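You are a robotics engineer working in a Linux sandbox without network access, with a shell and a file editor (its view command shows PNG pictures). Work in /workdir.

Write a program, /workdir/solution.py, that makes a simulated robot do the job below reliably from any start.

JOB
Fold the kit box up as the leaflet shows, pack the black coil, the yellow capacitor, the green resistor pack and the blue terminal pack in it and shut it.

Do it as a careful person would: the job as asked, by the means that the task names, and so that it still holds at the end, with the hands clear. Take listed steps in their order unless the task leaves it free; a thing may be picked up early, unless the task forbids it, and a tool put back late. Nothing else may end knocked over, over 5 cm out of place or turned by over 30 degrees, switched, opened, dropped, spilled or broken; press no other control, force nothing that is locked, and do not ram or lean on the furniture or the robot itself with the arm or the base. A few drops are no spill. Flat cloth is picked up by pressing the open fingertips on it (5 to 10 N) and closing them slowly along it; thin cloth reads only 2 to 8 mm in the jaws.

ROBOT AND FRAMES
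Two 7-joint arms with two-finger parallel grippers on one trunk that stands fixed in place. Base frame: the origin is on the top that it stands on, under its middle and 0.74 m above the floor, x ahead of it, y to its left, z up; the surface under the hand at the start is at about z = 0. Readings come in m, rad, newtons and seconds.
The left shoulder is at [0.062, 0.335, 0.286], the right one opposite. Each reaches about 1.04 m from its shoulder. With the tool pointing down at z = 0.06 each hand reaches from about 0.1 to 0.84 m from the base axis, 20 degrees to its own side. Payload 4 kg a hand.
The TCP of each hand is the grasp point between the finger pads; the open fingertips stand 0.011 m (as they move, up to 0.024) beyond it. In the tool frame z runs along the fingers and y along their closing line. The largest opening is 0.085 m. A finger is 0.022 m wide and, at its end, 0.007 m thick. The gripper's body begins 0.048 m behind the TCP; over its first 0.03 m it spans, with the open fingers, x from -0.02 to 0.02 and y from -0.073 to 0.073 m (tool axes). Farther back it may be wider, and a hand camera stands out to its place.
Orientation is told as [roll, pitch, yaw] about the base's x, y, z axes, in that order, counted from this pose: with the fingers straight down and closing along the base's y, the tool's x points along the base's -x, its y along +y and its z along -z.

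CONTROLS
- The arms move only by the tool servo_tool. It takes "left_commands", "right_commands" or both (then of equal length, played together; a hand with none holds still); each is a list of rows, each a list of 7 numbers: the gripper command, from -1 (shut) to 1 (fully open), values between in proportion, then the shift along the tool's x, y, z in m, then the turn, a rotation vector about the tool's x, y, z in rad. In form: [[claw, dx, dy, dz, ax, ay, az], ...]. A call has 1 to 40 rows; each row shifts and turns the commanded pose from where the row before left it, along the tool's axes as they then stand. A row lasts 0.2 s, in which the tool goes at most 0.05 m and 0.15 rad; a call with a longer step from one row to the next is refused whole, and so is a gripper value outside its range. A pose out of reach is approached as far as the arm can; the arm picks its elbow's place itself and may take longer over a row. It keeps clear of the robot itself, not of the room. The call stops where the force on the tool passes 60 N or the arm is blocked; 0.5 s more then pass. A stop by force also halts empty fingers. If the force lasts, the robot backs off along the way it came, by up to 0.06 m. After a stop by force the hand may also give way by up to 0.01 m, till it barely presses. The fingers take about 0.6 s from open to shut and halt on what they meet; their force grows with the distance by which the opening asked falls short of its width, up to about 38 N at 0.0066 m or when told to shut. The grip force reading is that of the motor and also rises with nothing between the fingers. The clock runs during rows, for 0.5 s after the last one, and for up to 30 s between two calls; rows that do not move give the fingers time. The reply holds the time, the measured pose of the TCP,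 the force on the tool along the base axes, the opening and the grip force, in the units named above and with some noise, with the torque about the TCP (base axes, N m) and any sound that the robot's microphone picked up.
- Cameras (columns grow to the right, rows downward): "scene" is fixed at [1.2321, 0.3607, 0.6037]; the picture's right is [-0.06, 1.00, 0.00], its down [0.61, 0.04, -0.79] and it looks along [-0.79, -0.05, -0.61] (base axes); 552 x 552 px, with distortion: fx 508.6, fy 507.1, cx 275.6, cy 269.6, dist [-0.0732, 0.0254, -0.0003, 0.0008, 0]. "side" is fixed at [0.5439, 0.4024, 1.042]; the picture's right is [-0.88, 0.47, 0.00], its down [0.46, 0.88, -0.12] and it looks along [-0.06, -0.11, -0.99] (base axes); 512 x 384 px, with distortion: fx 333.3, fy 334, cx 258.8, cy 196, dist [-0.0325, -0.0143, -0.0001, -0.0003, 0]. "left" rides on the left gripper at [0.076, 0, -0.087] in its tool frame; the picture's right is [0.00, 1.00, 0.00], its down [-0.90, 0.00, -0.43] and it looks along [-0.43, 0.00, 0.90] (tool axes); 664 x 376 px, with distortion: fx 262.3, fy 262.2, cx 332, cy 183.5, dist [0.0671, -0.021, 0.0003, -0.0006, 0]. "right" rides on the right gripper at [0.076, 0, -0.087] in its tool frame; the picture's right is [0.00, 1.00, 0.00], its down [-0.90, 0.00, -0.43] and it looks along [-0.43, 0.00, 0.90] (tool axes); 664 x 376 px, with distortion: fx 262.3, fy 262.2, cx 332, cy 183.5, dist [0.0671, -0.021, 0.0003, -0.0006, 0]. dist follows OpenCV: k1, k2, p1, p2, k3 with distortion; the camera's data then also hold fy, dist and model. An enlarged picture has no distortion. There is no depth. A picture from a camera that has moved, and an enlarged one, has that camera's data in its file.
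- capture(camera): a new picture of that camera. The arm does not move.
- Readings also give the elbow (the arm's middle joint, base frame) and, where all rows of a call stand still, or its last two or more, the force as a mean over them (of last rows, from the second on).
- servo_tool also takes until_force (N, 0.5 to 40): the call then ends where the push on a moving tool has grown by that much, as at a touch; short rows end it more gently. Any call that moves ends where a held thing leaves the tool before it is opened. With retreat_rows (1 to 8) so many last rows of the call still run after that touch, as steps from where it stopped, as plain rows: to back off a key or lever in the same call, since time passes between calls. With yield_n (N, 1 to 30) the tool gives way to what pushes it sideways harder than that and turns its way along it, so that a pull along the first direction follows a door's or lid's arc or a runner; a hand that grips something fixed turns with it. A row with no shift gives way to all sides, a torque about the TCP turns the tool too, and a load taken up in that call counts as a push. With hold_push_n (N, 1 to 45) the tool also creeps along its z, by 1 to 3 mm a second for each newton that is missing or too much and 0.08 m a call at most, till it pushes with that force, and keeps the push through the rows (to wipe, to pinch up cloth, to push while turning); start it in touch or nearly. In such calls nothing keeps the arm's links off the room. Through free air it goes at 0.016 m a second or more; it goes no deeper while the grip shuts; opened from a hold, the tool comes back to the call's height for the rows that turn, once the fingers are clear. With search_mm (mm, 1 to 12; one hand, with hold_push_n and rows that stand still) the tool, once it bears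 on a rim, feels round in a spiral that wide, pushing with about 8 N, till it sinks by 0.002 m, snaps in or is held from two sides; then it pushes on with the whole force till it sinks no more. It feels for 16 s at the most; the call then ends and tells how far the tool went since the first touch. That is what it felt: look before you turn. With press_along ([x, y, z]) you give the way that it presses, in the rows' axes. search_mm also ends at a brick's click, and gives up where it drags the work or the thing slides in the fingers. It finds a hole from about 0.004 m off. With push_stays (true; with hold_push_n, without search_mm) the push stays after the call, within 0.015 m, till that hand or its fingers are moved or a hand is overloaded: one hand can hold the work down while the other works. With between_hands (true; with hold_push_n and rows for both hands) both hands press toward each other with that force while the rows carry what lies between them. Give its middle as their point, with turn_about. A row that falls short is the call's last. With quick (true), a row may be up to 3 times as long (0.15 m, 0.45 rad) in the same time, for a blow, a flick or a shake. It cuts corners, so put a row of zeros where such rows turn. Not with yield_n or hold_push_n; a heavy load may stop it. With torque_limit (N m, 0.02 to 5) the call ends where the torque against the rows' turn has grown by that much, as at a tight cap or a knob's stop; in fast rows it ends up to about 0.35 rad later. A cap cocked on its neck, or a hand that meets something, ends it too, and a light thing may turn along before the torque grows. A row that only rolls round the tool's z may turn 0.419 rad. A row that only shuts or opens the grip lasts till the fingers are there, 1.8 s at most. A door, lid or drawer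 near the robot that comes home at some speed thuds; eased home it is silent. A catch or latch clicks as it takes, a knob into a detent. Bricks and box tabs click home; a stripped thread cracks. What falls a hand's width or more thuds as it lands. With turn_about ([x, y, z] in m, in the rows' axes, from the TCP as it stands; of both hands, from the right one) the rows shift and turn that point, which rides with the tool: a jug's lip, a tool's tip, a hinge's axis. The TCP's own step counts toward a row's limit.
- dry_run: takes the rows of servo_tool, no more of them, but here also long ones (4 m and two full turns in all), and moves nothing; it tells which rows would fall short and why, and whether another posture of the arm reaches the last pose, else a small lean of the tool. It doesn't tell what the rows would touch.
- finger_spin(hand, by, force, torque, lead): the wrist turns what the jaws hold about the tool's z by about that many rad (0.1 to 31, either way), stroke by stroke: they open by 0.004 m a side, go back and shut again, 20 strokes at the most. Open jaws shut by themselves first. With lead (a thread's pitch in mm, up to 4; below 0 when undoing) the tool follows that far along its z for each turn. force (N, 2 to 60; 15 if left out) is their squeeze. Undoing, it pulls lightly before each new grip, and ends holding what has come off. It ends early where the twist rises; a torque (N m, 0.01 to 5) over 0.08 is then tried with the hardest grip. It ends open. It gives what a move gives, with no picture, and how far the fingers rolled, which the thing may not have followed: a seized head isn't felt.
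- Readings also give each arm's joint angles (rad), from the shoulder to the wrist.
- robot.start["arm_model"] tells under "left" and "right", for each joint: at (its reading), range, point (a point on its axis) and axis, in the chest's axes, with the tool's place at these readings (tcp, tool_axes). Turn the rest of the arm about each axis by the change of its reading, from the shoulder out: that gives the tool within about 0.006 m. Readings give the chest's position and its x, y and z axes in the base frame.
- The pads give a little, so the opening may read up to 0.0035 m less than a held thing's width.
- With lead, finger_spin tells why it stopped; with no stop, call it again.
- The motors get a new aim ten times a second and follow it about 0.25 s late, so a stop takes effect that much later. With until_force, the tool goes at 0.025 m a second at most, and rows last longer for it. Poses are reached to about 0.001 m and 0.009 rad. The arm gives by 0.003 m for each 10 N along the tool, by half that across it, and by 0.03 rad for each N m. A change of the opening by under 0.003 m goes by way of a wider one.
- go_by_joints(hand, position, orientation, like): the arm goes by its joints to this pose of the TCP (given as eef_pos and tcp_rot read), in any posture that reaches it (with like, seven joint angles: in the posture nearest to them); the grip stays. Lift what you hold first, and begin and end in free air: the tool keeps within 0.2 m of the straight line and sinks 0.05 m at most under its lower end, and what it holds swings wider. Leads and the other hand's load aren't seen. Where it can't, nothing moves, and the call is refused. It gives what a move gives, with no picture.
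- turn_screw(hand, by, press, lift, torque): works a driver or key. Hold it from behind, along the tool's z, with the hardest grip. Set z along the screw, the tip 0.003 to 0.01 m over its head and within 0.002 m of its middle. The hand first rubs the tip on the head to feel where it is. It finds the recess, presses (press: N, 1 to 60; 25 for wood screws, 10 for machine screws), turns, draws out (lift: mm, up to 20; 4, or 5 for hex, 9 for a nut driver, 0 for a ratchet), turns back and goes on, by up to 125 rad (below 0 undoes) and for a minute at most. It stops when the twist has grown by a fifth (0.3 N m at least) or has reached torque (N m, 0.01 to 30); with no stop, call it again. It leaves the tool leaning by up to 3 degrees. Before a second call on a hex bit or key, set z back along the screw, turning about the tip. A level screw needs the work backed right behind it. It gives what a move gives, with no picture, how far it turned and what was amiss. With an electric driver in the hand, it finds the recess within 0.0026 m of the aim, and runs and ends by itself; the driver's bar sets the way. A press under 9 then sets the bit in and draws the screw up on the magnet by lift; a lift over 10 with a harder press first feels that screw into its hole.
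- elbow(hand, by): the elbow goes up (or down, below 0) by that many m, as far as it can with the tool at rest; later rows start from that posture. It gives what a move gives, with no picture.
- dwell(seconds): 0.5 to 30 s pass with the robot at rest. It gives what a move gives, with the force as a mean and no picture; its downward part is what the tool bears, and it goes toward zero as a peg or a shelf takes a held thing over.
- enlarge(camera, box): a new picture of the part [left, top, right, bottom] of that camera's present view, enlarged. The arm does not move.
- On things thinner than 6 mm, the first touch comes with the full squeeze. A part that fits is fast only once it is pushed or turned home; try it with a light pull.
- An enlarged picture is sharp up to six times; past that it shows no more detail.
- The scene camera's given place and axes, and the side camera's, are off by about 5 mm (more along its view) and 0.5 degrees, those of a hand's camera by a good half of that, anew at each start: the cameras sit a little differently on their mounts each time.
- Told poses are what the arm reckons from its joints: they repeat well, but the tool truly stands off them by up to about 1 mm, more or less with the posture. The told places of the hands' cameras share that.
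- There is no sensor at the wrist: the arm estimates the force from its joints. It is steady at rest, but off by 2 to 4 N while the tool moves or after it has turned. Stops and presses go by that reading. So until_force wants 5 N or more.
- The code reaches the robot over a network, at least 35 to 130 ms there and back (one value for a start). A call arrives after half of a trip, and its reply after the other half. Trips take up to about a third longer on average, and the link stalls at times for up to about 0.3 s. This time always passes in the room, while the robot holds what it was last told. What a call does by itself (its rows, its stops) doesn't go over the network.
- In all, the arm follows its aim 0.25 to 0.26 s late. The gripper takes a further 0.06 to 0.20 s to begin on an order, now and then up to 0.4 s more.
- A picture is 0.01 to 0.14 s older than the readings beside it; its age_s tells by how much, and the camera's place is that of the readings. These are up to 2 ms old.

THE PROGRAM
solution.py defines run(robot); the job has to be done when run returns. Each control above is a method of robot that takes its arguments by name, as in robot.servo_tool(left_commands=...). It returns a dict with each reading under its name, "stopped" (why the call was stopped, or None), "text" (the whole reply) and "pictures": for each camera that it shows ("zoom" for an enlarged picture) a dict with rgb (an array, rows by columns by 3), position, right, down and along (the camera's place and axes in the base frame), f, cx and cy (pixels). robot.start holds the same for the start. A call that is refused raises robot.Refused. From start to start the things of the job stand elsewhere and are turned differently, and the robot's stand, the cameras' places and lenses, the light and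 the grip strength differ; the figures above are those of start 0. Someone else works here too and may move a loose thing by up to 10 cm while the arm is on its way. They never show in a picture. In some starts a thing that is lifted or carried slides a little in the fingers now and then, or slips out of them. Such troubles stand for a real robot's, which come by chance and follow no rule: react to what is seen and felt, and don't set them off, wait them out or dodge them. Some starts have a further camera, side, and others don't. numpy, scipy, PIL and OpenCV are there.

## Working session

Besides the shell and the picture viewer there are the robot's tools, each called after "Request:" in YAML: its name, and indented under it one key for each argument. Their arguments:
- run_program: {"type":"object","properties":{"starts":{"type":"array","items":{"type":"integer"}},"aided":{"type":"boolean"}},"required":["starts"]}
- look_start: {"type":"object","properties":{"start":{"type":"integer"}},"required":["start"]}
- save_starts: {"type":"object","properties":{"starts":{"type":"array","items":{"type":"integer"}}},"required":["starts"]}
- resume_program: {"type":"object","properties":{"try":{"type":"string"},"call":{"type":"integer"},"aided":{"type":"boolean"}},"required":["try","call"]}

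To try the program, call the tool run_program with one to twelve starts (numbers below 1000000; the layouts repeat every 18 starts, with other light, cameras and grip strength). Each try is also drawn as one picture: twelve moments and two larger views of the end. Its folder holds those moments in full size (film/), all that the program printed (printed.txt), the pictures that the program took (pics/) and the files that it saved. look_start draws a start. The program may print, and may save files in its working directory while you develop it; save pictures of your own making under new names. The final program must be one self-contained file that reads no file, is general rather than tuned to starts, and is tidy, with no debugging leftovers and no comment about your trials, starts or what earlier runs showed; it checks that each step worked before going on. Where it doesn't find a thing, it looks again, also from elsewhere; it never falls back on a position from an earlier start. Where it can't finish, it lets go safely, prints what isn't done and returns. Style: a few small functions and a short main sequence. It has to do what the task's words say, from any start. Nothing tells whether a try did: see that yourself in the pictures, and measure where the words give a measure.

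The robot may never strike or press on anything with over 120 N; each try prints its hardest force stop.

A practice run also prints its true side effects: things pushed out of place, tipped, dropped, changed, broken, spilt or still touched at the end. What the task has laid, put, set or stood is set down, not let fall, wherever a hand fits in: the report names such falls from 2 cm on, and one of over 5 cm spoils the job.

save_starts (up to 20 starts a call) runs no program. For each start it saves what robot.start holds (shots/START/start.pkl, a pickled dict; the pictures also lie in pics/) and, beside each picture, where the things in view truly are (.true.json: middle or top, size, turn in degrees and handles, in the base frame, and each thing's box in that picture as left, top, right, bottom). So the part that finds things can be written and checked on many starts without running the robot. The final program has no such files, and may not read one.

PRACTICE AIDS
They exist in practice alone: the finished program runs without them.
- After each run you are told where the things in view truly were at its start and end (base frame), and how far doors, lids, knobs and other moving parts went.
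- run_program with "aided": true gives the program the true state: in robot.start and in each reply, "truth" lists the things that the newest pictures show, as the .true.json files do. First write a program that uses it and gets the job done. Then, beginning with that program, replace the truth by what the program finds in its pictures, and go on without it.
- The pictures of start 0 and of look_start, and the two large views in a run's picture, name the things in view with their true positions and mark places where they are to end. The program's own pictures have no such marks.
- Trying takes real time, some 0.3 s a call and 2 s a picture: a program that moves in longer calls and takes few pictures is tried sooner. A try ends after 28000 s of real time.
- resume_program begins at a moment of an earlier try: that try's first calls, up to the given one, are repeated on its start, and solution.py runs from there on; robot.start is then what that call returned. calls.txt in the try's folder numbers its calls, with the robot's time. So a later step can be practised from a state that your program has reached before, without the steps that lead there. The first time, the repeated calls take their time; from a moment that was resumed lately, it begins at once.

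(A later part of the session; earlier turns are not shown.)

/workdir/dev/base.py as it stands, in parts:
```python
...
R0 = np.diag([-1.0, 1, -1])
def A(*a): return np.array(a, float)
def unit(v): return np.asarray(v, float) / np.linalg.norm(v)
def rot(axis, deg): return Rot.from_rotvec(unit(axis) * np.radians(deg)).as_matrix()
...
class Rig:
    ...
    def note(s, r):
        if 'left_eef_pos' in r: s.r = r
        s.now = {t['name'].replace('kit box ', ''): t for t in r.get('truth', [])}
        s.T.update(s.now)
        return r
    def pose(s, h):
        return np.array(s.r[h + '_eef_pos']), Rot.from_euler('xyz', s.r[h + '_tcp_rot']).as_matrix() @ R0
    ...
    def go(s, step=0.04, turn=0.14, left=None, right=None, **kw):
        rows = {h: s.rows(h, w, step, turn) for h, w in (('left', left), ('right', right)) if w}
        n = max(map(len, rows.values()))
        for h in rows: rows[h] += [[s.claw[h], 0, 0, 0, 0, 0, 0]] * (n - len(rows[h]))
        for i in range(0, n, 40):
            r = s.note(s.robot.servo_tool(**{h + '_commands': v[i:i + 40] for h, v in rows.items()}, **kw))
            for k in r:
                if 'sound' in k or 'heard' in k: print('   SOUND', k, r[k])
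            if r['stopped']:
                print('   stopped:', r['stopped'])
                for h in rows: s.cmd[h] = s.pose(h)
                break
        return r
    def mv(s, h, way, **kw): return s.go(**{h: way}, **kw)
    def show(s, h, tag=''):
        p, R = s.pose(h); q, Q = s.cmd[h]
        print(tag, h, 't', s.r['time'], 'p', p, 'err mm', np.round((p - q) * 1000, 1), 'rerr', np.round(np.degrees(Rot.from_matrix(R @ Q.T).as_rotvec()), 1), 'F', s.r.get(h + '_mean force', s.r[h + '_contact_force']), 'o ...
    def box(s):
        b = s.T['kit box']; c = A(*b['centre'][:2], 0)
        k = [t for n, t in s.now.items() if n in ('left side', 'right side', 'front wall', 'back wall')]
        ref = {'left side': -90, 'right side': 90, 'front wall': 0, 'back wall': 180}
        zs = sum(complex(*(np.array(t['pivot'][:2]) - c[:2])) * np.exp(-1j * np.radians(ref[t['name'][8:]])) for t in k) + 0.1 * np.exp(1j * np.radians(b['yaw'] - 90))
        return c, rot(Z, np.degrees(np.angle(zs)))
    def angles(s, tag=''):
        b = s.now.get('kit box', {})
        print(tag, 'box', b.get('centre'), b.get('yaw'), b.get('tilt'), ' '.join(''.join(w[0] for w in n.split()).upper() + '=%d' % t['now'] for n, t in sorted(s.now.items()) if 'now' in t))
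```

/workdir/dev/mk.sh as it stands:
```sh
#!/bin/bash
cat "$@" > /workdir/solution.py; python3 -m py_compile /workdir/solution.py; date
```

View /workdir/tmp/a.png

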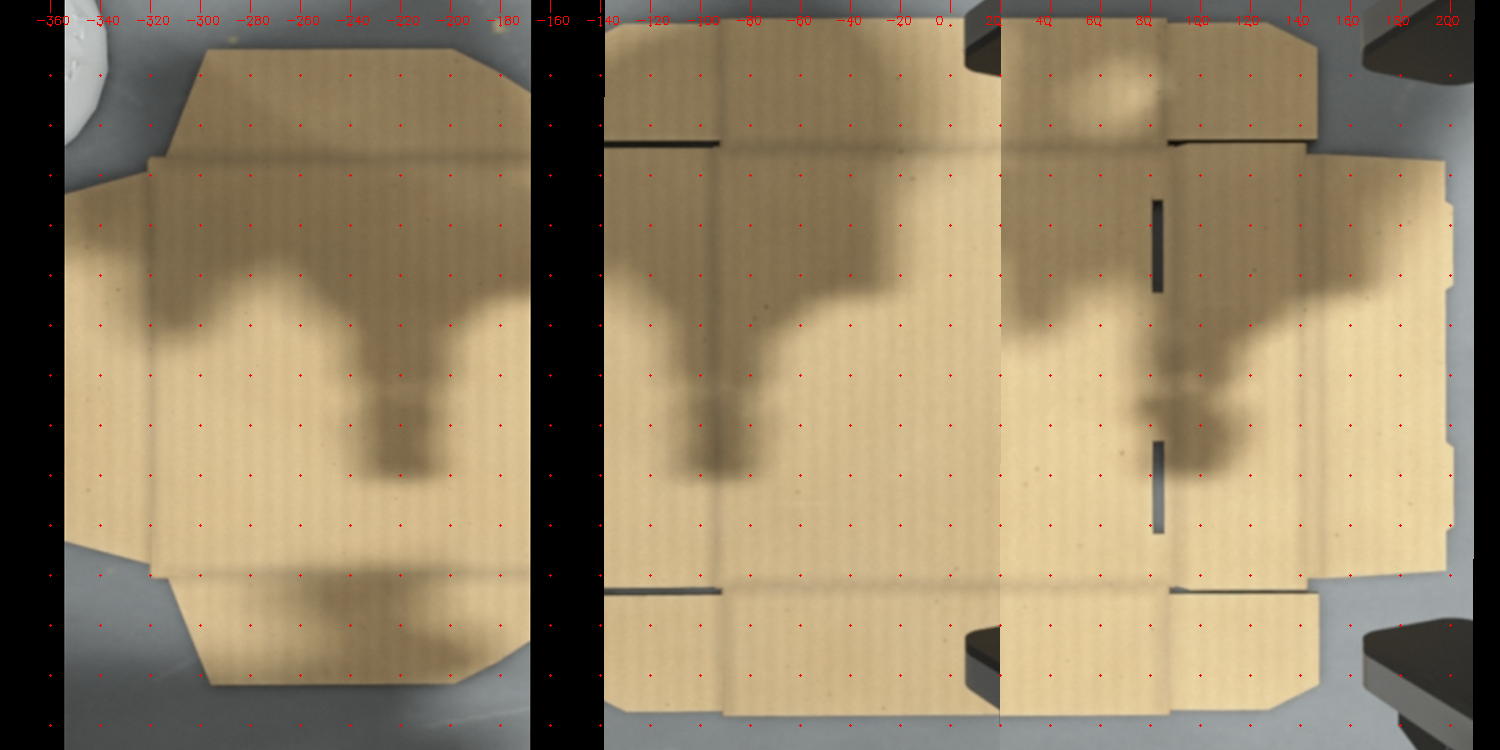

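```bash
cd /workdir/dev; cat >> base.py <<'E'
    def fk(s, h, q):
        m = s.robot.start['arm_model'][h]; R = np.eye(3); t = A(*s.robot.start['chest position']); pts = []; axs = []
        for a, p, d in zip(np.array(m['axis']), np.array(m['point']), q - np.array(m['at'])):
            pts.append(R @ p + t); axs.append(R @ a); J = Rot.from_rotvec(unit(a) * d).as_matrix()
            t = t + R @ (p - J @ p); R = R @ J
        return R @ m['tcp'] + t, R @ np.array(m['tool_axes']).T, np.array(pts), np.array(axs)
    def ik(s, h, p, R):
        sg = -1 if h == 'left' else 1; w = p - R[:, 2] * 0.31
        az = np.arctan2(w[1] + sg * 0.33, w[0] - 0.06)
        q = A(sg * az, 0.5, 0, 1.5, 0, 1.14, 0)
        P, Q, pts, axs = s.fk(h, q); x = Q.T @ R[:, 0]; q[6] = np.arctan2(x[1], x[0]) * np.sign(axs[6] @ Q[:, 2])
        for i in range(60):
            P, Q, pts, axs = s.fk(h, q); e = np.r_[p - P, Rot.from_matrix(R @ Q.T).as_rotvec()]
            J = np.r_[np.cross(axs, P - pts).T, axs.T]; J[:, 2] = 0
            d = J.T @ np.linalg.solve(J @ J.T + 1e-4 * np.eye(6), e); q += d * min(1, 0.3 / max(abs(d).max(), 1e-9))
            if abs(e).max() < 1e-4: break
        return (q + np.pi) % (2 * np.pi) - np.pi
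    def joints(s, h, p, R):
        q = s.ik(h, p, R)
        r = s.note(s.robot.go_by_joints(hand=h, position=list(map(float, p)), orientation=list(map(float, Rot.from_matrix(R @ R0).as_euler('xyz'))), like=list(map(float, q))))
        s.cmd[h] = (p, R)
        if r['stopped']: print('   stopped', r['stopped']); s.cmd[h] = s.pose(h)
        print('  joints', h, np.round(q, 2), r[h + '_joint angles']); s.show(h, '  ')
    def zoom(s, P, w, cam='scene'):
        sc = s.robot.start['pictures'][cam]
        d = P - sc['position']; z = d @ sc['along']; x = sc['cx'] + sc['f'] * (d @ sc['right']) / z; y = sc['cy'] + sc['f'] * (d @ sc['down']) / z; w = w * sc['f'] / z
        return s.note(s.robot.enlarge(camera=cam, box=[float(max(0, x - w)), float(max(0, y - w)), float(min(sc['rgb'].shape[1], x + w)), float(min(sc['rgb'].shape[0], y + w))]))
E
cat > e2.py <<'E'
def run(robot):
    g = Rig(robot); c, B = g.box()
    W = lambda u, v, z: c + B @ A(u, v, z)
    Rl = B @ rot(Z, -90) @ R0
    Rr = B @ rot(X, 15) @ rot(Z, 90) @ R0
    print(Rl[:, 0], Rr[:, 0], Rr[:, 2])
    g.joints('left', W(0, 0.13, 0.2), Rl)
    g.joints('right', W(0, -0.06, 0.25), Rr)
    p = W(0, 0.125, 0.04)
    for op in (0.085, 0.04, 0.0):
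        g.mv('left', [(p, Rl, op)] * 4); g.show('left')
        r = g.mv('left', [(p - Z * 0.03, Rl)], step=0.001, until_force=5); g.show('left', 'touch')
        g.note(robot.dwell(seconds=0.6)); g.show('left', 'dwell')
    q = g.cmd['left'][0]
    for i in (1, 2, 3, 3, 3, 2, 1, 0, -1, -2, -3):
        g.mv('left', [(q - Z * 0.001*i, Rl)] * 3); g.show('left', 'press %d' % i)
    g.zoom(q, 0.06)
    t = W(0, -0.03, 0.003) - Rr @ A(0.011, 0, 0.024)
    g.go(left=[(p, Rl), (W(0, 0.155, 0.04), Rl)], right=[(t + Z * 0.015, Rr, 0)])
    g.mv('right', [(t - Z * 0.01, Rr)], step=0.001, until_force=12); g.show('right', 'hold')
    g.zoom(W(0, 0, 0.15), 0.25)
E
./mk.sh base.py e2.py
```

```text
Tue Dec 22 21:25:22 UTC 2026
```

Request:
run_program:
  starts: [13]
  aided: true

```text
start 13: the program ran to its end; ended at 69 s after 26 calls; force stops 0; side effects: kit is still touched; picture: runs/005_start13/film.png
truly, at the start (base frame, m): kit box middle [0.428, 0.177, 0.002], turned 86.0 degrees; black coil middle [0.666, 0.323, 0.011], turned -84.0 degrees; kit box inside top [0.426, 0.177, 0.003], turned 86.0 degrees; yellow capacitor middle [0.771, 0.206, 0.011], turned -178.0 degrees; green resistor pack middle [0.731, 0.107, 0.009], turned -41.0 degrees; blue terminal pack middle [0.886, 0.166, 0.011], turned 166.0 degrees; leaflet middle [0.405, -0.159, 0.133], turned 173.0 degrees; kit box right side middle [0.437, 0.289, 0.002], turned to 0.0 degrees (shut 90.0, open 0.0); kit box left side middle [0.419, 0.065, 0.002], turned to 0.0 degrees (shut 90.0, open 0.0); kit box right back ear middle [0.32, 0.298, 0.002], turned to 0.0 degrees (shut 90.0, open 0.0); kit box left back ear middle [0.303, 0.074, 0.002], turned to 0.0 degrees (shut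 90.0, open 0.0); kit box right front ear middle [0.554, 0.28, 0.002], turned to -0.0 degrees (shut 90.0, open 0.0); kit box left front ear middle [0.536, 0.056, 0.002], turned to -0.0 degrees (shut 90.0, open 0.0); kit box back wall middle [0.311, 0.186, 0.002], turned to -0.0 degrees (shut 90.0, open 0.0); kit box left lid wing middle [0.188, 0.093, 0.002], turned to 0.0 degrees (shut 90.0, open 0.0); kit box right lid wing middle [0.204, 0.297, 0.002], turned to 0.0 degrees (shut 90.0, open 0.0)
truly, at the end (base frame, m): kit box middle [0.428, 0.177, 0.002], turned 86.0 degrees; black coil middle [0.666, 0.323, 0.011], turned -84.0 degrees; kit box inside top [0.426, 0.177, 0.003], turned 86.0 degrees; yellow capacitor middle [0.771, 0.206, 0.011], turned -178.0 degrees; green resistor pack middle [0.731, 0.107, 0.009], turned -41.0 degrees; blue terminal pack middle [0.886, 0.166, 0.011], turned 166.0 degrees; kit box right side middle [0.437, 0.289, 0.002], turned to 0.0 degrees (shut 90.0, open 0.0); kit box left side middle [0.419, 0.065, 0.002], turned to 0.0 degrees (shut 90.0, open 0.0); kit box back wall middle [0.311, 0.186, 0.002], turned to 0.0 degrees (shut 90.0, open 0.0); kit box front wall middle [0.545, 0.168, 0.002], turned to 0.0 degrees (shut 90.0, open 0.0); kit box right back ear middle [0.32, 0.298, 0.002], turned to 0.0 degrees (shut 90.0, open 0.0); kit box right front ear middle [0.554, 0.28, 0.002], turned to 0.0 degrees (shut 90.0, open 0.0); kit box left back ear middle [0.303, 0.075, 0.002], turned to 0.0 degrees (shut 90.0, open 0.0); kit box left front ear middle [0.536, 0.056, 0.002], turned to 0.0 degrees (shut 90.0, open 0.0); kit box wall top middle [0.574, 0.166, 0.002], turned to -0.0 degrees (shut 90.0, open 0.0); kit box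 inner wall middle [0.602, 0.164, 0.002], turned to -0.0 degrees (shut 90.0, open 0.0)
truly, parts that move: kit box right side turns from 90 (shut) to 0 (open) degrees: 0 at the start, 0 to 0 on the way, 0 at the end; kit box left side turns from 90 (shut) to 0 (open) degrees: 0 at the start, 0 to 0 on the way, 0 at the end; kit box right back ear turns from 90 (shut) to 0 (open) degrees: 0 at the start, 0 to 0 on the way, 0 at the end; kit box left back ear turns from 90 (shut) to 0 (open) degrees: 0 at the start, 0 to 0 on the way, 0 at the end; kit box right front ear turns from 90 (shut) to 0 (open) degrees: -0 at the start, -0 to -0 on the way, 0 at the end; kit box left front ear turns from 90 (shut) to 0 (open) degrees: -0 at the start, -0 to -0 on the way, 0 at the end; kit box back wall turns from 90 (shut) to 0 (open) degrees: -0 at the start, -0 to -0 on the way, 0 at the end; kit box left lid wing turns from 90 (shut) to 0 (open) degrees: 0 at the start, 0 to 0 on the way, 0 at the end
ed in row 17 (left hand): the force on the tool changed by as much as was asked; the commanded pose now lies on the row's line, as far along as the tool got
touch left t 41.5 p [0.438  0.3014 0.0256] err mm [0. 0. 0.] rerr [0. 0. 0.] F [1.0, 0.9, 1.6] open 0.0407
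dwell left t 42.7 p [0.438  0.3014 0.0256] err mm [0. 0. 0.] rerr [0. 0. 0.] F [0.61, 0.91, 1.1] open 0.0403
 left t 44.1 p [0.437  0.3019 0.0406] err mm [-0.6  0.3  0.6] rerr [-0.2 -0.3 -0. ] F [-0.28, -0.41, -0.38] open 0.0
   stopped: stopped in row 10 (left hand): the force on the tool changed by as much as was asked; the commanded pose now lies on the row's line, as far along as the tool got
touch left t 46.7 p [0.4374 0.302  0.0328] err mm [0. 0. 0.] rerr [0. 0. 0.] F [1.1, 1.6, 1.2] open 0.0
dwell left t 47.9 p [0.4374 0.3021 0.0326] err mm [ 0.   0.1 -0.2] rerr [0. 0. 0.] F [0.2, 1.05, 1.89] open 0.0
press 1 left t 49.2 p [0.4375 0.3019 0.0314] err mm [ 0.1 -0.1 -0.4] rerr [-0.2  0.4 -0. ] F [1.66, 1.59, 1.47] open 0.0
press 2 left t 50.4 p [0.4375 0.302  0.0306] err mm [ 0.1  0.  -0.2] rerr [-0.2  0.4 -0. ] F [1.45, 0.97, 1.47] open 0.0
press 3 left t 51.6 p [0.4376 0.3021 0.0297] err mm [ 0.2  0.1 -0.1] rerr [-0.2  0.4 -0. ] F [-0.19, -0.65, 0.82] open 0.0
press 3 left t 52.8 p [0.4376 0.3021 0.0297] err mm [ 0.2  0.1 -0.1] rerr [-0.2  0.4 -0. ] F [0.05, -0.16, 1.23] open 0.0
press 3 left t 54.0 p [0.4376 0.3021 0.0297] err mm [ 0.2  0.1 -0.1] rerr [-0.2  0.4 -0. ] F [0.49, 0.06, 1.47] open 0.0
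press 2 left t 55.4 p [0.4378 0.3019 0.0305] err mm [ 0.4 -0.1 -0.3] rerr [-0.2  0.4 -0. ] F [0.3, -0.96, 1.46] open 0.0
press 1 left t 56.6 p [0.4378 0.3021 0.0317] err mm [ 0.4  0.1 -0.1] rerr [-0.2  0.4 -0. ] F [0.14, -1.68, 2.23] open 0.0
press 0 left t 57.8 p [0.438  0.302  0.0326] err mm [ 0.6  0.  -0.2] rerr [-0.2  0.4 -0. ] F [0.25, -1.09, 1.48] open 0.0
press -1 left t 59.0 p [0.4375 0.3019 0.0334] err mm [ 0.1 -0.1 -0.4] rerr [-0.2  0.4 -0. ] F [0.34, -0.08, 0.86] open 0.0
press -2 left t 60.2 p [0.4376 0.3019 0.0343] err mm [ 0.2 -0.1 -0.5] rerr [-0.2  0.4 -0. ] F [0.17, 0.34, 1.34] open 0.0
press -3 left t 61.4 p [0.4377 0.3019 0.0354] err mm [ 0.3 -0.1 -0.4] rerr [-0.2  0.4 -0. ] F [0.94, 1.54, 0.92] open 0.0
   stopped: stopped in row 23 (right hand): the force on the tool changed by as much as was asked; the commanded pose now lies on the row's line, as far along as the tool got
hold right t 68.5 p [0.4262 0.151  0.0288] err mm [0. 0. 0.] rerr [0. 0. 0.] F [0.3, -0.7, 2.0] open 0.0
```

```bash
cd /workdir; d=$(ls -d runs/* | tail -1); echo $d; cut -c1-250 $d/printed.txt | head -22; tail -3 $d/calls.txt; python3 dev/vis.py 2 552 $d/pics/*zoom.png
```

```text
runs/005_start13
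[0.0769 0.997  0.    ] [-0.0743 -0.9631 -0.2588] [ 0.0199  0.2581 -0.9659]
  joints left [ 0.06  0.29  0.    1.89 -0.    0.96 -1.55] [0.087, 0.291, 0.033, 1.885, -0.007, 0.967, -1.545]
   left t 11.9 p [0.438  0.3066 0.1998] err mm [ 0.  -0.  -0.2] rerr [ 0.2  0.2 -0. ] F [1.9, -3.5, -2.0] open 0.0853
  joints right [ 0.8   0.53  0.    1.36 -0.19  1.06 -2.37] [0.81, 0.532, 0.016, 1.358, -0.195, 1.056, -2.36]
   right t 26.2 p [0.423  0.1174 0.2501] err mm [-0.4  0.2  0.1] rerr [-0.2 -0.3  0.2] F [4.2, 0.4, 3.9] open 0.0853
 left t 28.4 p [0.4375 0.3015 0.0399] err mm [-0.1 -0.1 -0.1] rerr [ 0.2  0.1 -0. ] F [3.35, -3.64, -1.87] open 0.0853
   stopped: stopped in row 29 (left hand): the force on the tool changed by as much as was asked; the commanded pose now lies on the row's line, as far along as the tool got
touch left t 34.9 p [0.4376 0.3016 0.0142] err mm [0. 0. 0.] rerr [0. 0. 0.] F [-0.5, -1.1, 2.1] open 0.0853
dwell left t 36.1 p [0.4378 0.3015 0.0142] err mm [ 0.2 -0.1  0. ] rerr [0. 0. 0.] F [-0.2, -1.05, 1.95] open 0.0853
 left t 37.6 p [0.4378 0.3016 0.0397] err mm [ 0.2 -0.  -0.3] rerr [ 0.  -0.1 -0. ] F [-1.41, -0.61, 0.55] open 0.0403
   stopped: stopped in row 17 (left hand): the force on the tool changed by as much as was asked; the commanded pose now lies on the row's line, as far along as the tool got
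touch left t 41.5 p [0.438  0.3014 0.0256] err mm [0. 0. 0.] rerr [0. 0. 0.] F [1.0, 0.9, 1.6] open 0.0407
dwell left t 42.7 p [0.438  0.3014 0.0256] err mm [0. 0. 0.] rerr [0. 0. 0.] F [0.61, 0.91, 1.1] open 0.0403
 left t 44.1 p [0.437  0.3019 0.0406] err mm [-0.6  0.3  0.6] rerr [-0.2 -0.3 -0. ] F [-0.28, -0.41, -0.38] open 0.0
   stopped: stopped in row 10 (left hand): the force on the tool changed by as much as was asked; the commanded pose now lies on the row's line, as far along as the tool got
touch left t 46.7 p [0.4374 0.302  0.0328] err mm [0. 0. 0.] rerr [0. 0. 0.] F [1.1, 1.6, 1.2] open 0.0
dwell left t 47.9 p [0.4374 0.3021 0.0326] err mm [ 0.   0.1 -0.2] rerr [0. 0. 0.] F [0.2, 1.05, 1.89] open 0.0
press 1 left t 49.2 p [0.4375 0.3019 0.0314] err mm [ 0.1 -0.1 -0.4] rerr [-0.2  0.4 -0. ] F [1.66, 1.59, 1.47] open 0.0
press 2 left t 50.4 p [0.4375 0.302  0.0306] err mm [ 0.1  0.  -0.2] rerr [-0.2  0.4 -0. ] F [1.45, 0.97, 1.47] open 0.0
press 3 left t 51.6 p [0.4376 0.3021 0.0297] err mm [ 0.2  0.1 -0.1] rerr [-0.2  0.4 -0. ] F [-0.19, -0.65, 0.82] open 0.0
press 3 left t 52.8 p [0.4376 0.3021 0.0297] err mm [ 0.2  0.1 -0.1] rerr [-0.2  0.4 -0. ] F [0.05, -0.16, 1.23] open 0.0
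press 3 left t 54.0 p [0.4376 0.3021 0.0297] err mm [ 0.2  0.1 -0.1] rerr [-0.2  0.4 -0. ] F [0.49, 0.06, 1.47] open 0.0
24 63.4 s servo_tool
25 68.5 s servo_tool
26 68.6 s enlarge
```

View /workdir/tmp/a.png

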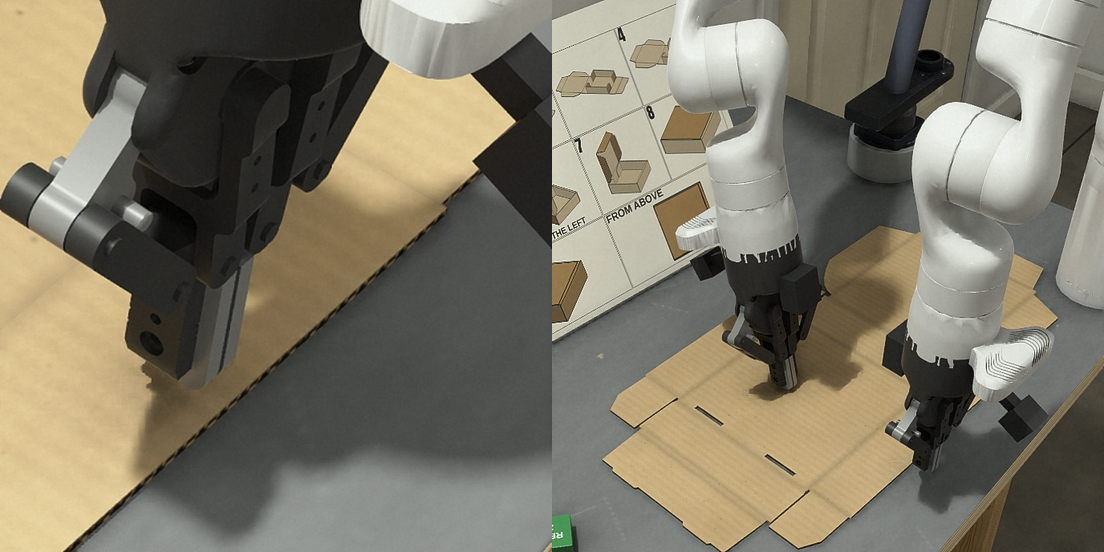

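```bash
cd /workdir/dev; cat > wrap.py <<'E'

# ---------------- development wrapper ----------------
import pickle as _pk, builtins as _b, traceback as _tb, zlib as _z
_log = open('log.txt', 'w')
class _Dev:
    def __init__(s, robot):
        s._r = robot; s.Refused = robot.Refused; s.rec = []; s.old = []
        if RESUME:
            s.start, old = _pk.loads(_z.decompress(open('/workdir/runs/%s/rec.bin' % RESUME[0], 'rb').read())); s.old = old[:RESUME[1]]
        else:
            s.start = robot.start
    def __getattr__(s, name):
        def call(**kw):
            n = len(s.rec)
            if n < len(s.old):
                nm, k, r = s.old[n]
                if nm != name or repr(k) != repr(kw): _b.print('REPLAY MISMATCH', n + 1, nm, name, file=_log)
                s.rec.append(s.old[n])
            else:
                try: r = getattr(s._r, name)(**kw)
                except s.Refused as e: r = str(e)
                s.rec.append((name, kw, r))
            if isinstance(r, str): raise s.Refused(r)
            return r
        return call
_dev = None
def print(*a):
    if len(_dev.rec) >= len(_dev.old): _b.print('[%d]' % len(_dev.rec), *a, file=_log); _log.flush()
_run = run
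def run(robot):
    global _dev
    _dev = _Dev(robot)
    try: _run(_dev)
    except Exception: _b.print(_tb.format_exc(), file=_log); _b.print('CRASH', _tb.format_exc()[-600:])
    finally:
        _log.flush(); open('rec.bin', 'wb').write(_z.compress(_pk.dumps((_dev.start, _dev.rec)), 1))
E
cat > mk.sh <<'E'
#!/bin/bash
# usage: [R="try call"] mk.sh files
cd /workdir/dev
( cat "$@"; if [ -n "$R" ]; then set -- $R; echo "RESUME = ('$1', $2)"; else echo "RESUME = None"; fi; cat wrap.py ) > /workdir/solution.py; python3 -m py_compile /workdir/solution.py; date
E
cat > last.sh <<'E'
#!/bin/bash
cd /workdir; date; d=$(ls -d runs/* | tail -1); echo $d; cut -c1-${W:-230} $d/log.txt; tail -1 $d/calls.txt
fs=$(ls $d/pics/*zoom.png 2>/dev/null | tail -${N:-9}); [ -n "$fs" ] && python3 dev/vis.py ${C:-3} ${S:-450} $fs
E
chmod +x last.sh
sed -i "s/print('   stopped:', r\['stopped'\])/print('   stopped:', r['stopped'][:90])/" base.py
cat > e3.py <<'E'
def run(robot):
    g = Rig(robot); c, B = g.box()
    W = lambda u, v, z: c + B @ A(u, v, z)
    Rl = B @ rot(Z, -90) @ R0
    Rr = B @ rot(X, 15) @ rot(Z, 90) @ R0
    g.joints('left', W(0, 0.13, 0.2), Rl)
    g.joints('right', W(0, -0.06, 0.25), Rr)
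    L = lambda v, z: (W(0, v, z) - Rl @ A(-0.011, 0, 0.0243), Rl, 0)
    t = W(0, -0.03, 0.003) - Rr @ A(0.008, 0, 0.024)
    g.go(left=[L(0.146, 0.01)], right=[(t + Z * 0.01, Rr, 0)])
    g.mv('right', [(t - Z * 0.01, Rr)], step=0.002, until_force=10); g.show('right', 'touch')
    q = g.cmd['right'][0]
    for i in (1, 2, 3, 4, 5, 5):
        g.mv('right', [(q - Z * 0.001 * i, Rr)] * 3); g.show('right', 'press %d' % i)
    g.mv('left', [L(0.146, -0.01)], step=0.002, until_force=10); g.show('left', 'touch')
    z0 = g.cmd['left'][0][2] - 0.0243
    g.mv('left', [L(0.146, z0 + 0.0003)] * 3); g.show('left')
    for v in (0.140, 0.139, 0.138, 0.137, 0.136, 0.135):
        g.mv('left', [L(v, z0 + 0.0003)] * 3); g.show('left', v); g.angles()
    g.zoom(W(0, 0.138, 0.01), 0.05)
    for a in (3, 6, 10, 20, 30, 45):
        a = np.radians(a)
        g.mv('left', [L(0.0864 + 0.0486 * np.cos(a), z0 + 0.0486 * np.sin(a))] * 3, step=0.004); g.show('left', round(np.degrees(a))); g.angles()
    g.show('right')
    g.zoom(W(0, 0.1, 0.03), 0.1)
E
./mk.sh base.py e3.py
```

```text
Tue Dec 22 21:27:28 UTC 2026
```

Request:
run_program:
  starts: [13]
  aided: true

```text
start 13: the program ran to its end; ended at 58 s after 26 calls; force stops 0; side effects: kit is still touched; picture: runs/006_start13/film.png
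truly, at the start (base frame, m): kit box middle [0.428, 0.177, 0.002], turned 86.0 degrees; black coil middle [0.666, 0.323, 0.011], turned -84.0 degrees; kit box inside top [0.426, 0.177, 0.003], turned 86.0 degrees; yellow capacitor middle [0.771, 0.206, 0.011], turned -178.0 degrees; green resistor pack middle [0.731, 0.107, 0.009], turned -41.0 degrees; blue terminal pack middle [0.886, 0.166, 0.011], turned 166.0 degrees; leaflet middle [0.405, -0.159, 0.133], turned 173.0 degrees; kit box right side middle [0.437, 0.289, 0.002], turned to 0.0 degrees (shut 90.0, open 0.0); kit box left side middle [0.419, 0.065, 0.002], turned to 0.0 degrees (shut 90.0, open 0.0); kit box right back ear middle [0.32, 0.298, 0.002], turned to 0.0 degrees (shut 90.0, open 0.0); kit box left back ear middle [0.303, 0.074, 0.002], turned to 0.0 degrees (shut 90.0, open 0.0); kit box right front ear middle [0.554, 0.28, 0.002], turned to -0.0 degrees (shut 90.0, open 0.0); kit box left front ear middle [0.536, 0.056, 0.002], turned to -0.0 degrees (shut 90.0, open 0.0); kit box back wall middle [0.311, 0.186, 0.002], turned to -0.0 degrees (shut 90.0, open 0.0); kit box left lid wing middle [0.188, 0.093, 0.002], turned to 0.0 degrees (shut 90.0, open 0.0); kit box right lid wing middle [0.204, 0.297, 0.002], turned to 0.0 degrees (shut 90.0, open 0.0)
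truly, at the end (base frame, m): kit box middle [0.427, 0.174, 0.002], turned 85.0 degrees; black coil middle [0.666, 0.323, 0.011], turned -84.0 degrees; kit box inside top [0.426, 0.174, 0.003], turned 85.0 degrees; yellow capacitor middle [0.771, 0.206, 0.011], turned -178.0 degrees; green resistor pack middle [0.731, 0.107, 0.009], turned -41.0 degrees; blue terminal pack middle [0.886, 0.166, 0.011], turned 166.0 degrees; kit box right side middle [0.437, 0.286, 0.002], turned to 0.2 degrees (shut 90.0, open 0.0); kit box left side middle [0.418, 0.062, 0.002], turned to 0.0 degrees (shut 90.0, open 0.0); kit box front wall middle [0.544, 0.165, 0.002], turned to 0.0 degrees (shut 90.0, open 0.0); kit box back wall middle [0.311, 0.184, 0.002], turned to 0.0 degrees (shut 90.0, open 0.0); kit box right back ear middle [0.32, 0.295, 0.002], turned to 0.0 degrees (shut 90.0, open 0.0); kit box right front ear middle [0.554, 0.276, 0.002], turned to 0.0 degrees (shut 90.0, open 0.0); kit box left back ear middle [0.302, 0.072, 0.002], turned to 0.0 degrees (shut 90.0, open 0.0); kit box left front ear middle [0.535, 0.053, 0.002], turned to -0.0 degrees (shut 90.0, open 0.0); kit box wall top middle [0.573, 0.162, 0.002], turned to -0.0 degrees (shut 90.0, open 0.0); kit box inner wall middle [0.601, 0.16, 0.002], turned to -0.0 degrees (shut 90.0, open 0.0)
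truly, parts that move: kit box right side turns from 90 (shut) to 0 (open) degrees: 0 at the start, 0 to 0.2 on the way, 0.2 at the end; kit box left side turns from 90 (shut) to 0 (open) degrees: 0 at the start, 0 to 0 on the way, 0 at the end; kit box right back ear turns from 90 (shut) to 0 (open) degrees: 0 at the start, 0 to 0 on the way, 0 at the end; kit box left back ear turns from 90 (shut) to 0 (open) degrees: 0 at the start, 0 to 0 on the way, 0 at the end; kit box right front ear turns from 90 (shut) to 0 (open) degrees: -0 at the start, -0 to -0 on the way, 0 at the end; kit box left front ear turns from 90 (shut) to 0 (open) degrees: -0 at the start, -0 to -0 on the way, -0 at the end; kit box back wall turns from 90 (shut) to 0 (open) degrees: -0 at the start, -0 to -0 on the way, 0 at the end; kit box left lid wing turns from 90 (shut) to 0 (open) degrees: 0 at the start, 0 to 0 on the way, 0 at the end
```

```bash
C=2 S=552 /workdir/dev/last.sh
```

```text
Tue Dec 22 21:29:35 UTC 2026
runs/006_start13
[1]   joints left [ 0.06  0.29  0.    1.89 -0.    0.96 -1.55] [0.087, 0.291, 0.033, 1.885, -0.007, 0.967, -1.545]
[1]    left t 11.9 p [0.438  0.3066 0.1998] err mm [ 0.  -0.  -0.2] rerr [ 0.2  0.2 -0. ] F [1.9, -3.5, -2.0] open 0.0853
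[2]   joints right [ 0.8   0.53  0.    1.36 -0.19  1.06 -2.37] [0.81, 0.532, 0.016, 1.358, -0.195, 1.056, -2.36]
[2]    right t 26.2 p [0.423  0.1174 0.2501] err mm [-0.4  0.2  0.1] rerr [-0.2 -0.3  0.2] F [4.2, 0.4, 3.9] open 0.0853
[4]    stopped: stopped in row 10 (right hand): the force on the tool changed by as much as was asked; the
[4] touch right t 30.6 p [0.426  0.1485 0.0289] err mm [0. 0. 0.] rerr [0. 0. 0.] F [0.8, -0.1, 1.8] open 0.0
[5] press 1 right t 31.9 p [0.4261 0.1486 0.0289] err mm [0.1 0.1 1. ] rerr [ 0.1 -0.  -0.1] F [0.84, 0.16, 2.87] open 0.0
[6] press 2 right t 33.1 p [0.4261 0.1486 0.0288] err mm [0.1 0.1 1.9] rerr [ 0.1 -0.  -0.1] F [0.39, -0.37, 4.67] open 0.0
[7] press 3 right t 34.3 p [0.4261 0.1486 0.0287] err mm [0.1 0.1 2.8] rerr [ 0.1 -0.  -0.1] F [-0.14, -0.96, 6.24] open 0.0
[8] press 4 right t 35.5 p [0.4261 0.1486 0.0287] err mm [0.1 0.1 3.8] rerr [ 0.1 -0.  -0.1] F [-0.6, -1.55, 7.92] open 0.0
[9] press 5 right t 36.7 p [0.426  0.1486 0.0286] err mm [0.  0.1 4.7] rerr [ 0.2 -0.1 -0.1] F [0.45, -0.76, 8.9] open 0.0
[10] press 5 right t 38.0 p [0.426  0.1486 0.0286] err mm [0.  0.1 4.7] rerr [ 0.2 -0.1 -0.1] F [0.41, -0.8, 8.94] open 0.0
[11]    stopped: stopped in row 10 (left hand): the force on the tool changed by as much as was asked; the 
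[11] touch left t 40.6 p [0.4405 0.3336 0.0242] err mm [0. 0. 0.] rerr [0. 0. 0.] F [-1.3, 1.2, -1.2] open 0.0
[12]  left t 41.8 p [0.4393 0.333  0.0243] err mm [-0.8 -0.5 -0.2] rerr [ 0.1  0.1 -0.1] F [1.46, 1.39, -1.54] open 0.0
[13] 0.14 left t 43.0 p [0.439  0.3273 0.024 ] err mm [-0.6 -0.3 -0.5] rerr [ 0.1  0.1 -0.1] F [-0.64, 1.54, -2.24] open 0.0
[13]  box [0.428, 0.177, 0.002] 86.0 0 BW=0 FW=0 IW=0 LBE=0 LFE=0 LS=0 RBE=0 RFE=0 RS=0 WT=0
[14] 0.139 left t 44.3 p [0.4389 0.3273 0.024 ] err mm [-0.6  0.7 -0.5] rerr [ 0.1  0.1 -0.1] F [-1.27, 2.27, -3.1] open 0.0
[14]  box [0.428, 0.177, 0.002] 86.0 0 BW=0 FW=0 IW=0 LBE=0 LFE=0 LS=0 RBE=0 RFE=0 RS=0 WT=0
[15] 0.138 left t 45.5 p [0.439  0.3259 0.024 ] err mm [-0.5  0.3 -0.5] rerr [ 0.1  0.1 -0.1] F [-1.2, 0.87, -2.79] open 0.0
[15]  box [0.428, 0.177, 0.002] 86.0 0 BW=0 FW=0 IW=0 LBE=0 LFE=0 LS=0 RBE=0 RFE=0 RS=0 WT=0
[16] 0.137 left t 46.7 p [0.4389 0.3248 0.024 ] err mm [-0.5  0.2 -0.5] rerr [ 0.1  0.1 -0.1] F [0.72, 3.46, -1.55] open 0.0
[16]  box [0.428, 0.176, 0.002] 85.0 0 BW=0 FW=0 IW=0 LBE=0 LFE=0 LS=0 RBE=0 RFE=0 RS=0 WT=0
[17] 0.136 left t 47.9 p [0.4388 0.3231 0.0241] err mm [-0.5 -0.5 -0.4] rerr [ 0.1  0.1 -0.2] F [-0.53, 2.44, -0.52] open 0.0
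[17]  box [0.427, 0.175, 0.002] 85.0 0 BW=0 FW=0 IW=0 LBE=0 LFE=0 LS=0 RBE=0 RFE=0 RS=0 WT=0
[18] 0.135 left t 49.1 p [0.4389 0.3232 0.0241] err mm [-0.3  0.6 -0.4] rerr [ 0.1  0.1 -0.1] F [0.05, 0.97, -0.29] open 0.0
[18]  box [0.427, 0.175, 0.002] 85.0 0 BW=0 FW=0 IW=0 LBE=0 LFE=0 LS=0 RBE=0 RFE=0 RS=0 WT=0
[20] 3 left t 50.5 p [0.4388 0.3226 0.0264] err mm [-0.4  0.1 -0.3] rerr [ 0.1  0.1 -0.2] F [0.22, 1.06, -1.12] open 0.0
[20]  box [0.427, 0.174, 0.002] 85.0 0 BW=0 FW=0 IW=0 LBE=0 LFE=0 LS=0 RBE=0 RFE=0 RS=0 WT=0
[21] 6 left t 51.7 p [0.4389 0.3225 0.0289] err mm [-0.3  0.2 -0.4] rerr [ 0.1  0.1 -0.1] F [-1.33, 0.59, -2.65] open 0.0
[21]  box [0.427, 0.174, 0.002] 85.0 0 BW=0 FW=0 IW=0 LBE=0 LFE=0 LS=0 RBE=0 RFE=0 RS=0 WT=0
[22] 10 left t 52.9 p [0.4384 0.3218 0.0323] err mm [-0.8 -0.  -0.3] rerr [ 0.1  0.1 -0.1] F [0.07, 1.07, -1.12] open 0.0
[22]  box [0.427, 0.174, 0.002] 85.0 0 BW=0 FW=0 IW=0 LBE=0 LFE=0 LS=0 RBE=0 RFE=0 RS=0 WT=0
[23] 20 left t 54.5 p [0.4382 0.3201 0.04  ] err mm [-0.8  0.5 -0.8] rerr [ 0.1  0.1 -0.1] F [0.49, 0.36, -1.35] open 0.0
[23]  box [0.427, 0.174, 0.002] 85.0 0 BW=0 FW=0 IW=0 LBE=0 LFE=0 LS=0 RBE=0 RFE=0 RS=0 WT=0
[24] 30 left t 56.1 p [0.438  0.316  0.0486] err mm [-0.7 -0.1  0.1] rerr [ 0.1  0.1 -0.2] F [-0.59, 0.81, -0.9] open 0.0
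[24]  box [0.427, 0.174, 0.002] 85.0 0 BW=0 FW=0 IW=0 LBE=0 LFE=0 LS=0 RBE=0 RFE=0 RS=0 WT=0
[25] 45 left t 57.9 p [0.4375 0.3092 0.0581] err mm [-0.6  0.8 -0.5] rerr [ 0.1  0.1 -0.1] F [0.14, -0.13, -2.51] open 0.0
[25]  box [0.427, 0.174, 0.002] 85.0 0 BW=0 FW=0 IW=0 LBE=0 LFE=0 LS=0 RBE=0 RFE=0 RS=0 WT=0
[25]  right t 57.9 p [0.4261 0.1485 0.0289] err mm [0.1 0.  5. ] rerr [ 0.1 -0.  -0.1] F [1.83, -0.38, 0.57] open 0.0
26 58.0 s enlarge
```

View /workdir/tmp/a.png

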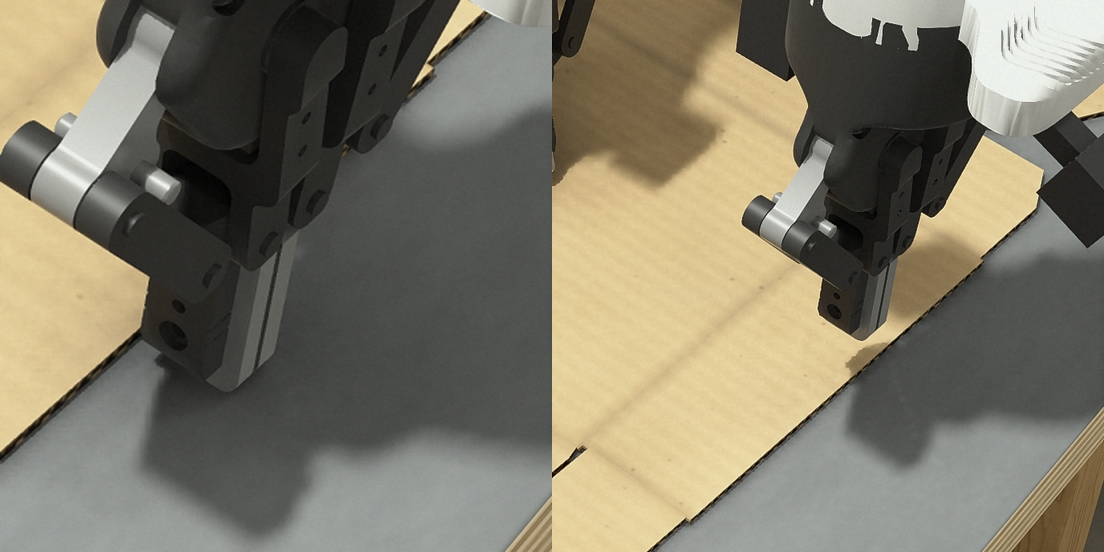

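```bash
cd /workdir/dev; python3 - <<'E'
s=open('base.py').read()
s=s.replace("""print(tag, h, 't', s.r['time'], 'p', p, 'err mm', np.round((p - q) * 1000, 1), 'rerr', np.round(np.degrees(Rot.from_matrix(R @ Q.T).as_rotvec()), 1), 'F', s.r.get(h + '_mean force', s.r[h + '_contact_force']), 'open', s.r[h + '_opening'])""","""o = 'left' if h == 'right' else 'right'
        print(tag, h[0], 'z %.1f' % (p[2] * 1000), 'err', np.round((p - q) * 1000, 1), 'F', np.round(s.r.get(h + '_mean force', s.r[h + '_contact_force']), 1), 'Fo', np.round(s.r.get(o + '_mean force', s.r[o + '_contact_force'])), 'op %.1f' % (s.r[h + '_opening'] * 1000), s.ang())""")
s=s.replace("""    def angles(s, tag=''):
        b = s.now.get('kit box', {})
        print(tag, 'box', b.get('centre'), b.get('yaw'), b.get('tilt'), ' '.join(''.join(w[0] for w in n.split()).upper() + '=%d' % t['now'] for n, t in sorted(s.now.items()) if 'now' in t))""","""    def ang(s):
        b = s.now.get('kit box')
        return '' if not b else '| %d,%d,%d y%d t%d ' % (*np.round(np.array(b['centre']) * 1000), b['yaw'], b['tilt']) + ' '.join(''.join(w[0] for w in n.split()).upper() + '=%d' % round(t['now']) for n, t in sorted(s.now.items()) if abs(t.get('now', 0)) > 0.6)""")
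s=s.replace("print('  joints', h, np.round(q, 2), r[h + '_joint angles']); s.show(h, '  ')","print('  joints', h, r[h + '_joint angles'])")
open('base.py','w').write(s)
E
cat > e3.py <<'E'
def run(robot):
    g = Rig(robot); c, B = g.box()
    W = lambda u, v, z: c + B @ A(u, v, z)
    Rl = B @ rot(Z, -90) @ R0
    Rr = B @ rot(X, 15) @ rot(Z, 90) @ R0
    g.joints('left', W(0, 0.13, 0.2), Rl)
    g.joints('right', W(0, -0.06, 0.25), Rr)
    L = lambda v, z: (W(0, v, z) - Rl @ A(-0.011, 0, 0.0243), Rl, 0)
    t = W(0, -0.03, 0.003) - Rr @ A(0.008, 0, 0.024)
    g.go(left=[L(0.146, 0.01)], right=[(t + Z * 0.01, Rr, 0)])
    g.mv('right', [(t - Z * 0.01, Rr)], step=0.002, until_force=10); g.show('right', 'touch')
    r = g.mv('right', [g.cmd['right']] * 3, hold_push_n=25, push_stays=True, press_along=list(Rr.T @ -Z)); g.show('right', 'hold'); print(r['text'][:300], r['text'][-400:])
    g.mv('left', [L(0.146, -0.01)], step=0.002, until_force=10); g.show('left', 'touch')
    z0 = g.cmd['left'][0][2] - 0.0243
    g.mv('left', [L(0.146, z0 + 0.0003)] * 3); g.show('left')
    for v in (0.138, 0.136, 0.134):
        g.mv('left', [L(v, z0 + 0.0003)] * 3); g.show('left', v)
    for a in (3, 6, 10, 20, 30, 45):
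        a = np.radians(a)
        g.mv('left', [L(0.0864 + 0.0476 * np.cos(a), z0 + 0.0476 * np.sin(a))] * 3, step=0.004); g.show('left', round(np.degrees(a)))
    g.zoom(W(0, 0.1, 0.03), 0.1)
E
R="006_start13 4" ./mk.sh base.py e3.py
```

```text
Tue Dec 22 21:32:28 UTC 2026
```

Request:
resume_program:
  try: "006_start13"
  call: 4
  aided: true

```text
start 13: the program ran to its end; ended at 48 s after 13 calls; force stops 0; side effects: kit is still touched; picture: runs/007_start13/film.png
truly, at the start (base frame, m): kit box middle [0.428, 0.177, 0.002], turned 86.0 degrees; black coil middle [0.666, 0.323, 0.011], turned -84.0 degrees; kit box inside top [0.426, 0.177, 0.003], turned 86.0 degrees; yellow capacitor middle [0.771, 0.206, 0.011], turned -178.0 degrees; green resistor pack middle [0.731, 0.107, 0.009], turned -41.0 degrees; blue terminal pack middle [0.886, 0.166, 0.011], turned 166.0 degrees; leaflet middle [0.405, -0.159, 0.133], turned 173.0 degrees; kit box right side middle [0.437, 0.289, 0.002], turned to 0.0 degrees (shut 90.0, open 0.0); kit box left side middle [0.419, 0.065, 0.002], turned to 0.0 degrees (shut 90.0, open 0.0); kit box right back ear middle [0.32, 0.298, 0.002], turned to 0.0 degrees (shut 90.0, open 0.0); kit box left back ear middle [0.303, 0.074, 0.002], turned to 0.0 degrees (shut 90.0, open 0.0); kit box right front ear middle [0.554, 0.28, 0.002], turned to -0.0 degrees (shut 90.0, open 0.0); kit box left front ear middle [0.536, 0.056, 0.002], turned to -0.0 degrees (shut 90.0, open 0.0); kit box back wall middle [0.311, 0.186, 0.002], turned to -0.0 degrees (shut 90.0, open 0.0); kit box left lid wing middle [0.188, 0.093, 0.002], turned to 0.0 degrees (shut 90.0, open 0.0); kit box right lid wing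 middle [0.204, 0.297, 0.002], turned to 0.0 degrees (shut 90.0, open 0.0)
truly, at the end (base frame, m): kit box middle [0.428, 0.178, 0.002], turned 86.0 degrees; black coil middle [0.666, 0.323, 0.011], turned -84.0 degrees; kit box inside top [0.427, 0.178, 0.003], turned 86.0 degrees; yellow capacitor middle [0.771, 0.206, 0.011], turned -178.0 degrees; green resistor pack middle [0.731, 0.107, 0.009], turned -41.0 degrees; blue terminal pack middle [0.886, 0.166, 0.011], turned 166.0 degrees; kit box right side middle [0.437, 0.29, 0.002], turned to 0.0 degrees (shut 90.0, open 0.0); kit box left side middle [0.42, 0.066, 0.002], turned to 0.1 degrees (shut 90.0, open 0.0); kit box front wall middle [0.545, 0.169, 0.002], turned to 0.0 degrees (shut 90.0, open 0.0); kit box back wall middle [0.312, 0.187, 0.002], turned to 0.1 degrees (shut 90.0, open 0.0); kit box right back ear middle [0.321, 0.298, 0.002], turned to 0.1 degrees (shut 90.0, open 0.0); kit box right front ear middle [0.554, 0.28, 0.002], turned to -0.0 degrees (shut 90.0, open 0.0); kit box left back ear middle [0.303, 0.075, 0.002], turned to 0.1 degrees (shut 90.0, open 0.0); kit box left front ear middle [0.537, 0.057, 0.002], turned to 0.0 degrees (shut 90.0, open 0.0); kit box wall top middle [0.574, 0.166, 0.002], turned to -0.0 degrees (shut 90.0, open 0.0); kit box inner wall middle [0.603, 0.164, 0.002], turned to -0.0 degrees (shut 90.0, open 0.0)
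truly, parts that move: kit box right side turns from 90 (shut) to 0 (open) degrees: 0 at the start, 0 to 7.5 on the way, 0 at the end; kit box left side turns from 90 (shut) to 0 (open) degrees: 0 at the start, 0 to 0.1 on the way, 0.1 at the end; kit box right back ear turns from 90 (shut) to 0 (open) degrees: 0 at the start, 0 to 0.1 on the way, 0.1 at the end; kit box left back ear turns from 90 (shut) to 0 (open) degrees: 0 at the start, 0 to 0.1 on the way, 0.1 at the end; kit box right front ear turns from 90 (shut) to 0 (open) degrees: -0 at the start, -0 to -0 on the way, -0 at the end; kit box left front ear turns from 90 (shut) to 0 (open) degrees: -0 at the start, -0 to -0 on the way, 0 at the end; kit box back wall turns from 90 (shut) to 0 (open) degrees: -0 at the start, -0 to 0.1 on the way, 0.1 at the end; kit box left lid wing turns from 90 (shut) to 0 (open) degrees: 0 at the start, 0 to 0 on the way, 0 at the end
```

```bash
C=1 S=552 /workdir/dev/last.sh; cat /workdir/runs/007*/calls.txt | head -5
```

```text
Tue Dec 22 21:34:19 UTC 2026
runs/007_start13
[4]    stopped: stopped in row 10 (right hand): the force on the tool changed by as much as was asked; the
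[4] touch r z 28.9 err [0. 0. 0.] F [ 0.8 -0.1  1.8] Fo [ 3. -3. -1.] op 0.0 | 428,177,2 y86 t0 
[5] hold r z 28.3 err [ 0.2  0.7 -0.6] F [-2.6 -4.7 16.7] Fo [ 3. -4. -1.] op 0.0 | 428,177,2 y86 t0 
[5] time: 31.9
left_eef_pos: [0.4399, 0.3337, 0.0344]
left_tcp_rot: [-0.002, 0.002, -1.649]
left_contact_force: [2.3, -4.3, -1.1]
left_mean force: [2.7, -3.63, -0.81]
left_ft_torque: [0.71, -0.03, -0.05]
left_opening: 0.0
left_gripper_force: 25.0
left_joint angles: [0.014, 0.621, 0.037, 2.077, -0.047, 0 till pressing with: 25
right_ft_torque: [-0.49, 0.27, -0.01]
right_opening: 0.0
right_gripper_force: 20.9
right_joint angles: [0.826, 0.873, -0.014, 1.518, -0.284, 0.557, -2.255]
right_elbow: [0.282, -0.097, 0.5569]
right joints allow a turn about the tool's z of: [1.396, -6.283]
chest position: [-0.0001, 0.0001, 0.2857]
chest axes: [[1.0, 0.0, 0.0003], [0.0, 1.0, 0.0001], [-0.0003, -0.0001, 1.0]]
[6]    stopped: stopped in row 10 (left hand): the force on the tool changed by as much as was asked; the 
[6] touch l z 24.1 err [0. 0. 0.] F [1.9 0.5 0.6] Fo [-5. -7. 25.] op 0.0 | 428,177,2 y86 t0 
[7]  l z 24.2 err [ 0.2  0.2 -0.2] F [ 2.2  0.1 -0. ] Fo [-5. -7. 25.] op 0.0 | 428,178,2 y86 t0 
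[8] 0.138 l z 24.4 err [-0.1  0.3 -0. ] F [-0.   2.   0.6] Fo [-5. -7. 25.] op 0.0 | 428,178,2 y86 t0 
[9] 0.136 l z 24.6 err [0.1 2.2 0.2] F [1.  5.8 0. ] Fo [-4. -7. 25.] op 0.0 | 428,178,2 y86 t0 
[10] 0.134 l z 24.4 err [ 0.3  4.1 -0. ] F [-1.6  9.1  1.7] Fo [-4. -7. 25.] op 0.0 | 428,178,2 y86 t0 
[11] 3 l z 26.2 err [ 0.3  4.1 -0.4] F [ 1.2  9.7 -2.2] Fo [-4. -7. 25.] op 0.0 | 428,178,2 y86 t0 RS=2
[12] 6 l z 28.6 err [ 0.1  4.1 -0.5] F [ 0.5  9.6 -0.6] Fo [-4. -7. 25.] op 0.0 | 428,178,2 y86 t0 RS=5
[13] 10 l z 31.1 err [ 0.2  4.4 -1.3] F [ 0.   7.6 -3.2] Fo [-4. -7. 25.] op 0.0 | 428,178,2 y86 t0 RS=8
[14] 20 l z 40.0 err [-0.4 -0.1 -0.4] F [ 0.3  3.6 -2. ] Fo [-4. -7. 25.] op 0.0 | 428,178,2 y86 t0 
[15] 30 l z 48.1 err [-0.3  0.5  0.2] F [ 0.4  0.8 -0.1] Fo [-4. -7. 24.] op 0.0 | 428,178,2 y86 t0 
[16] 45 l z 57.9 err [-0.9  0.3  0.1] F [-0.8  1.3  0.3] Fo [-4. -6. 24.] op 0.0 | 428,178,2 y86 t0 
17 48.1 s enlarge
1 11.9 s go_by_joints
2 26.2 s go_by_joints
3 28.1 s servo_tool
4 30.6 s servo_tool
5 31.9 s servo_tool
```

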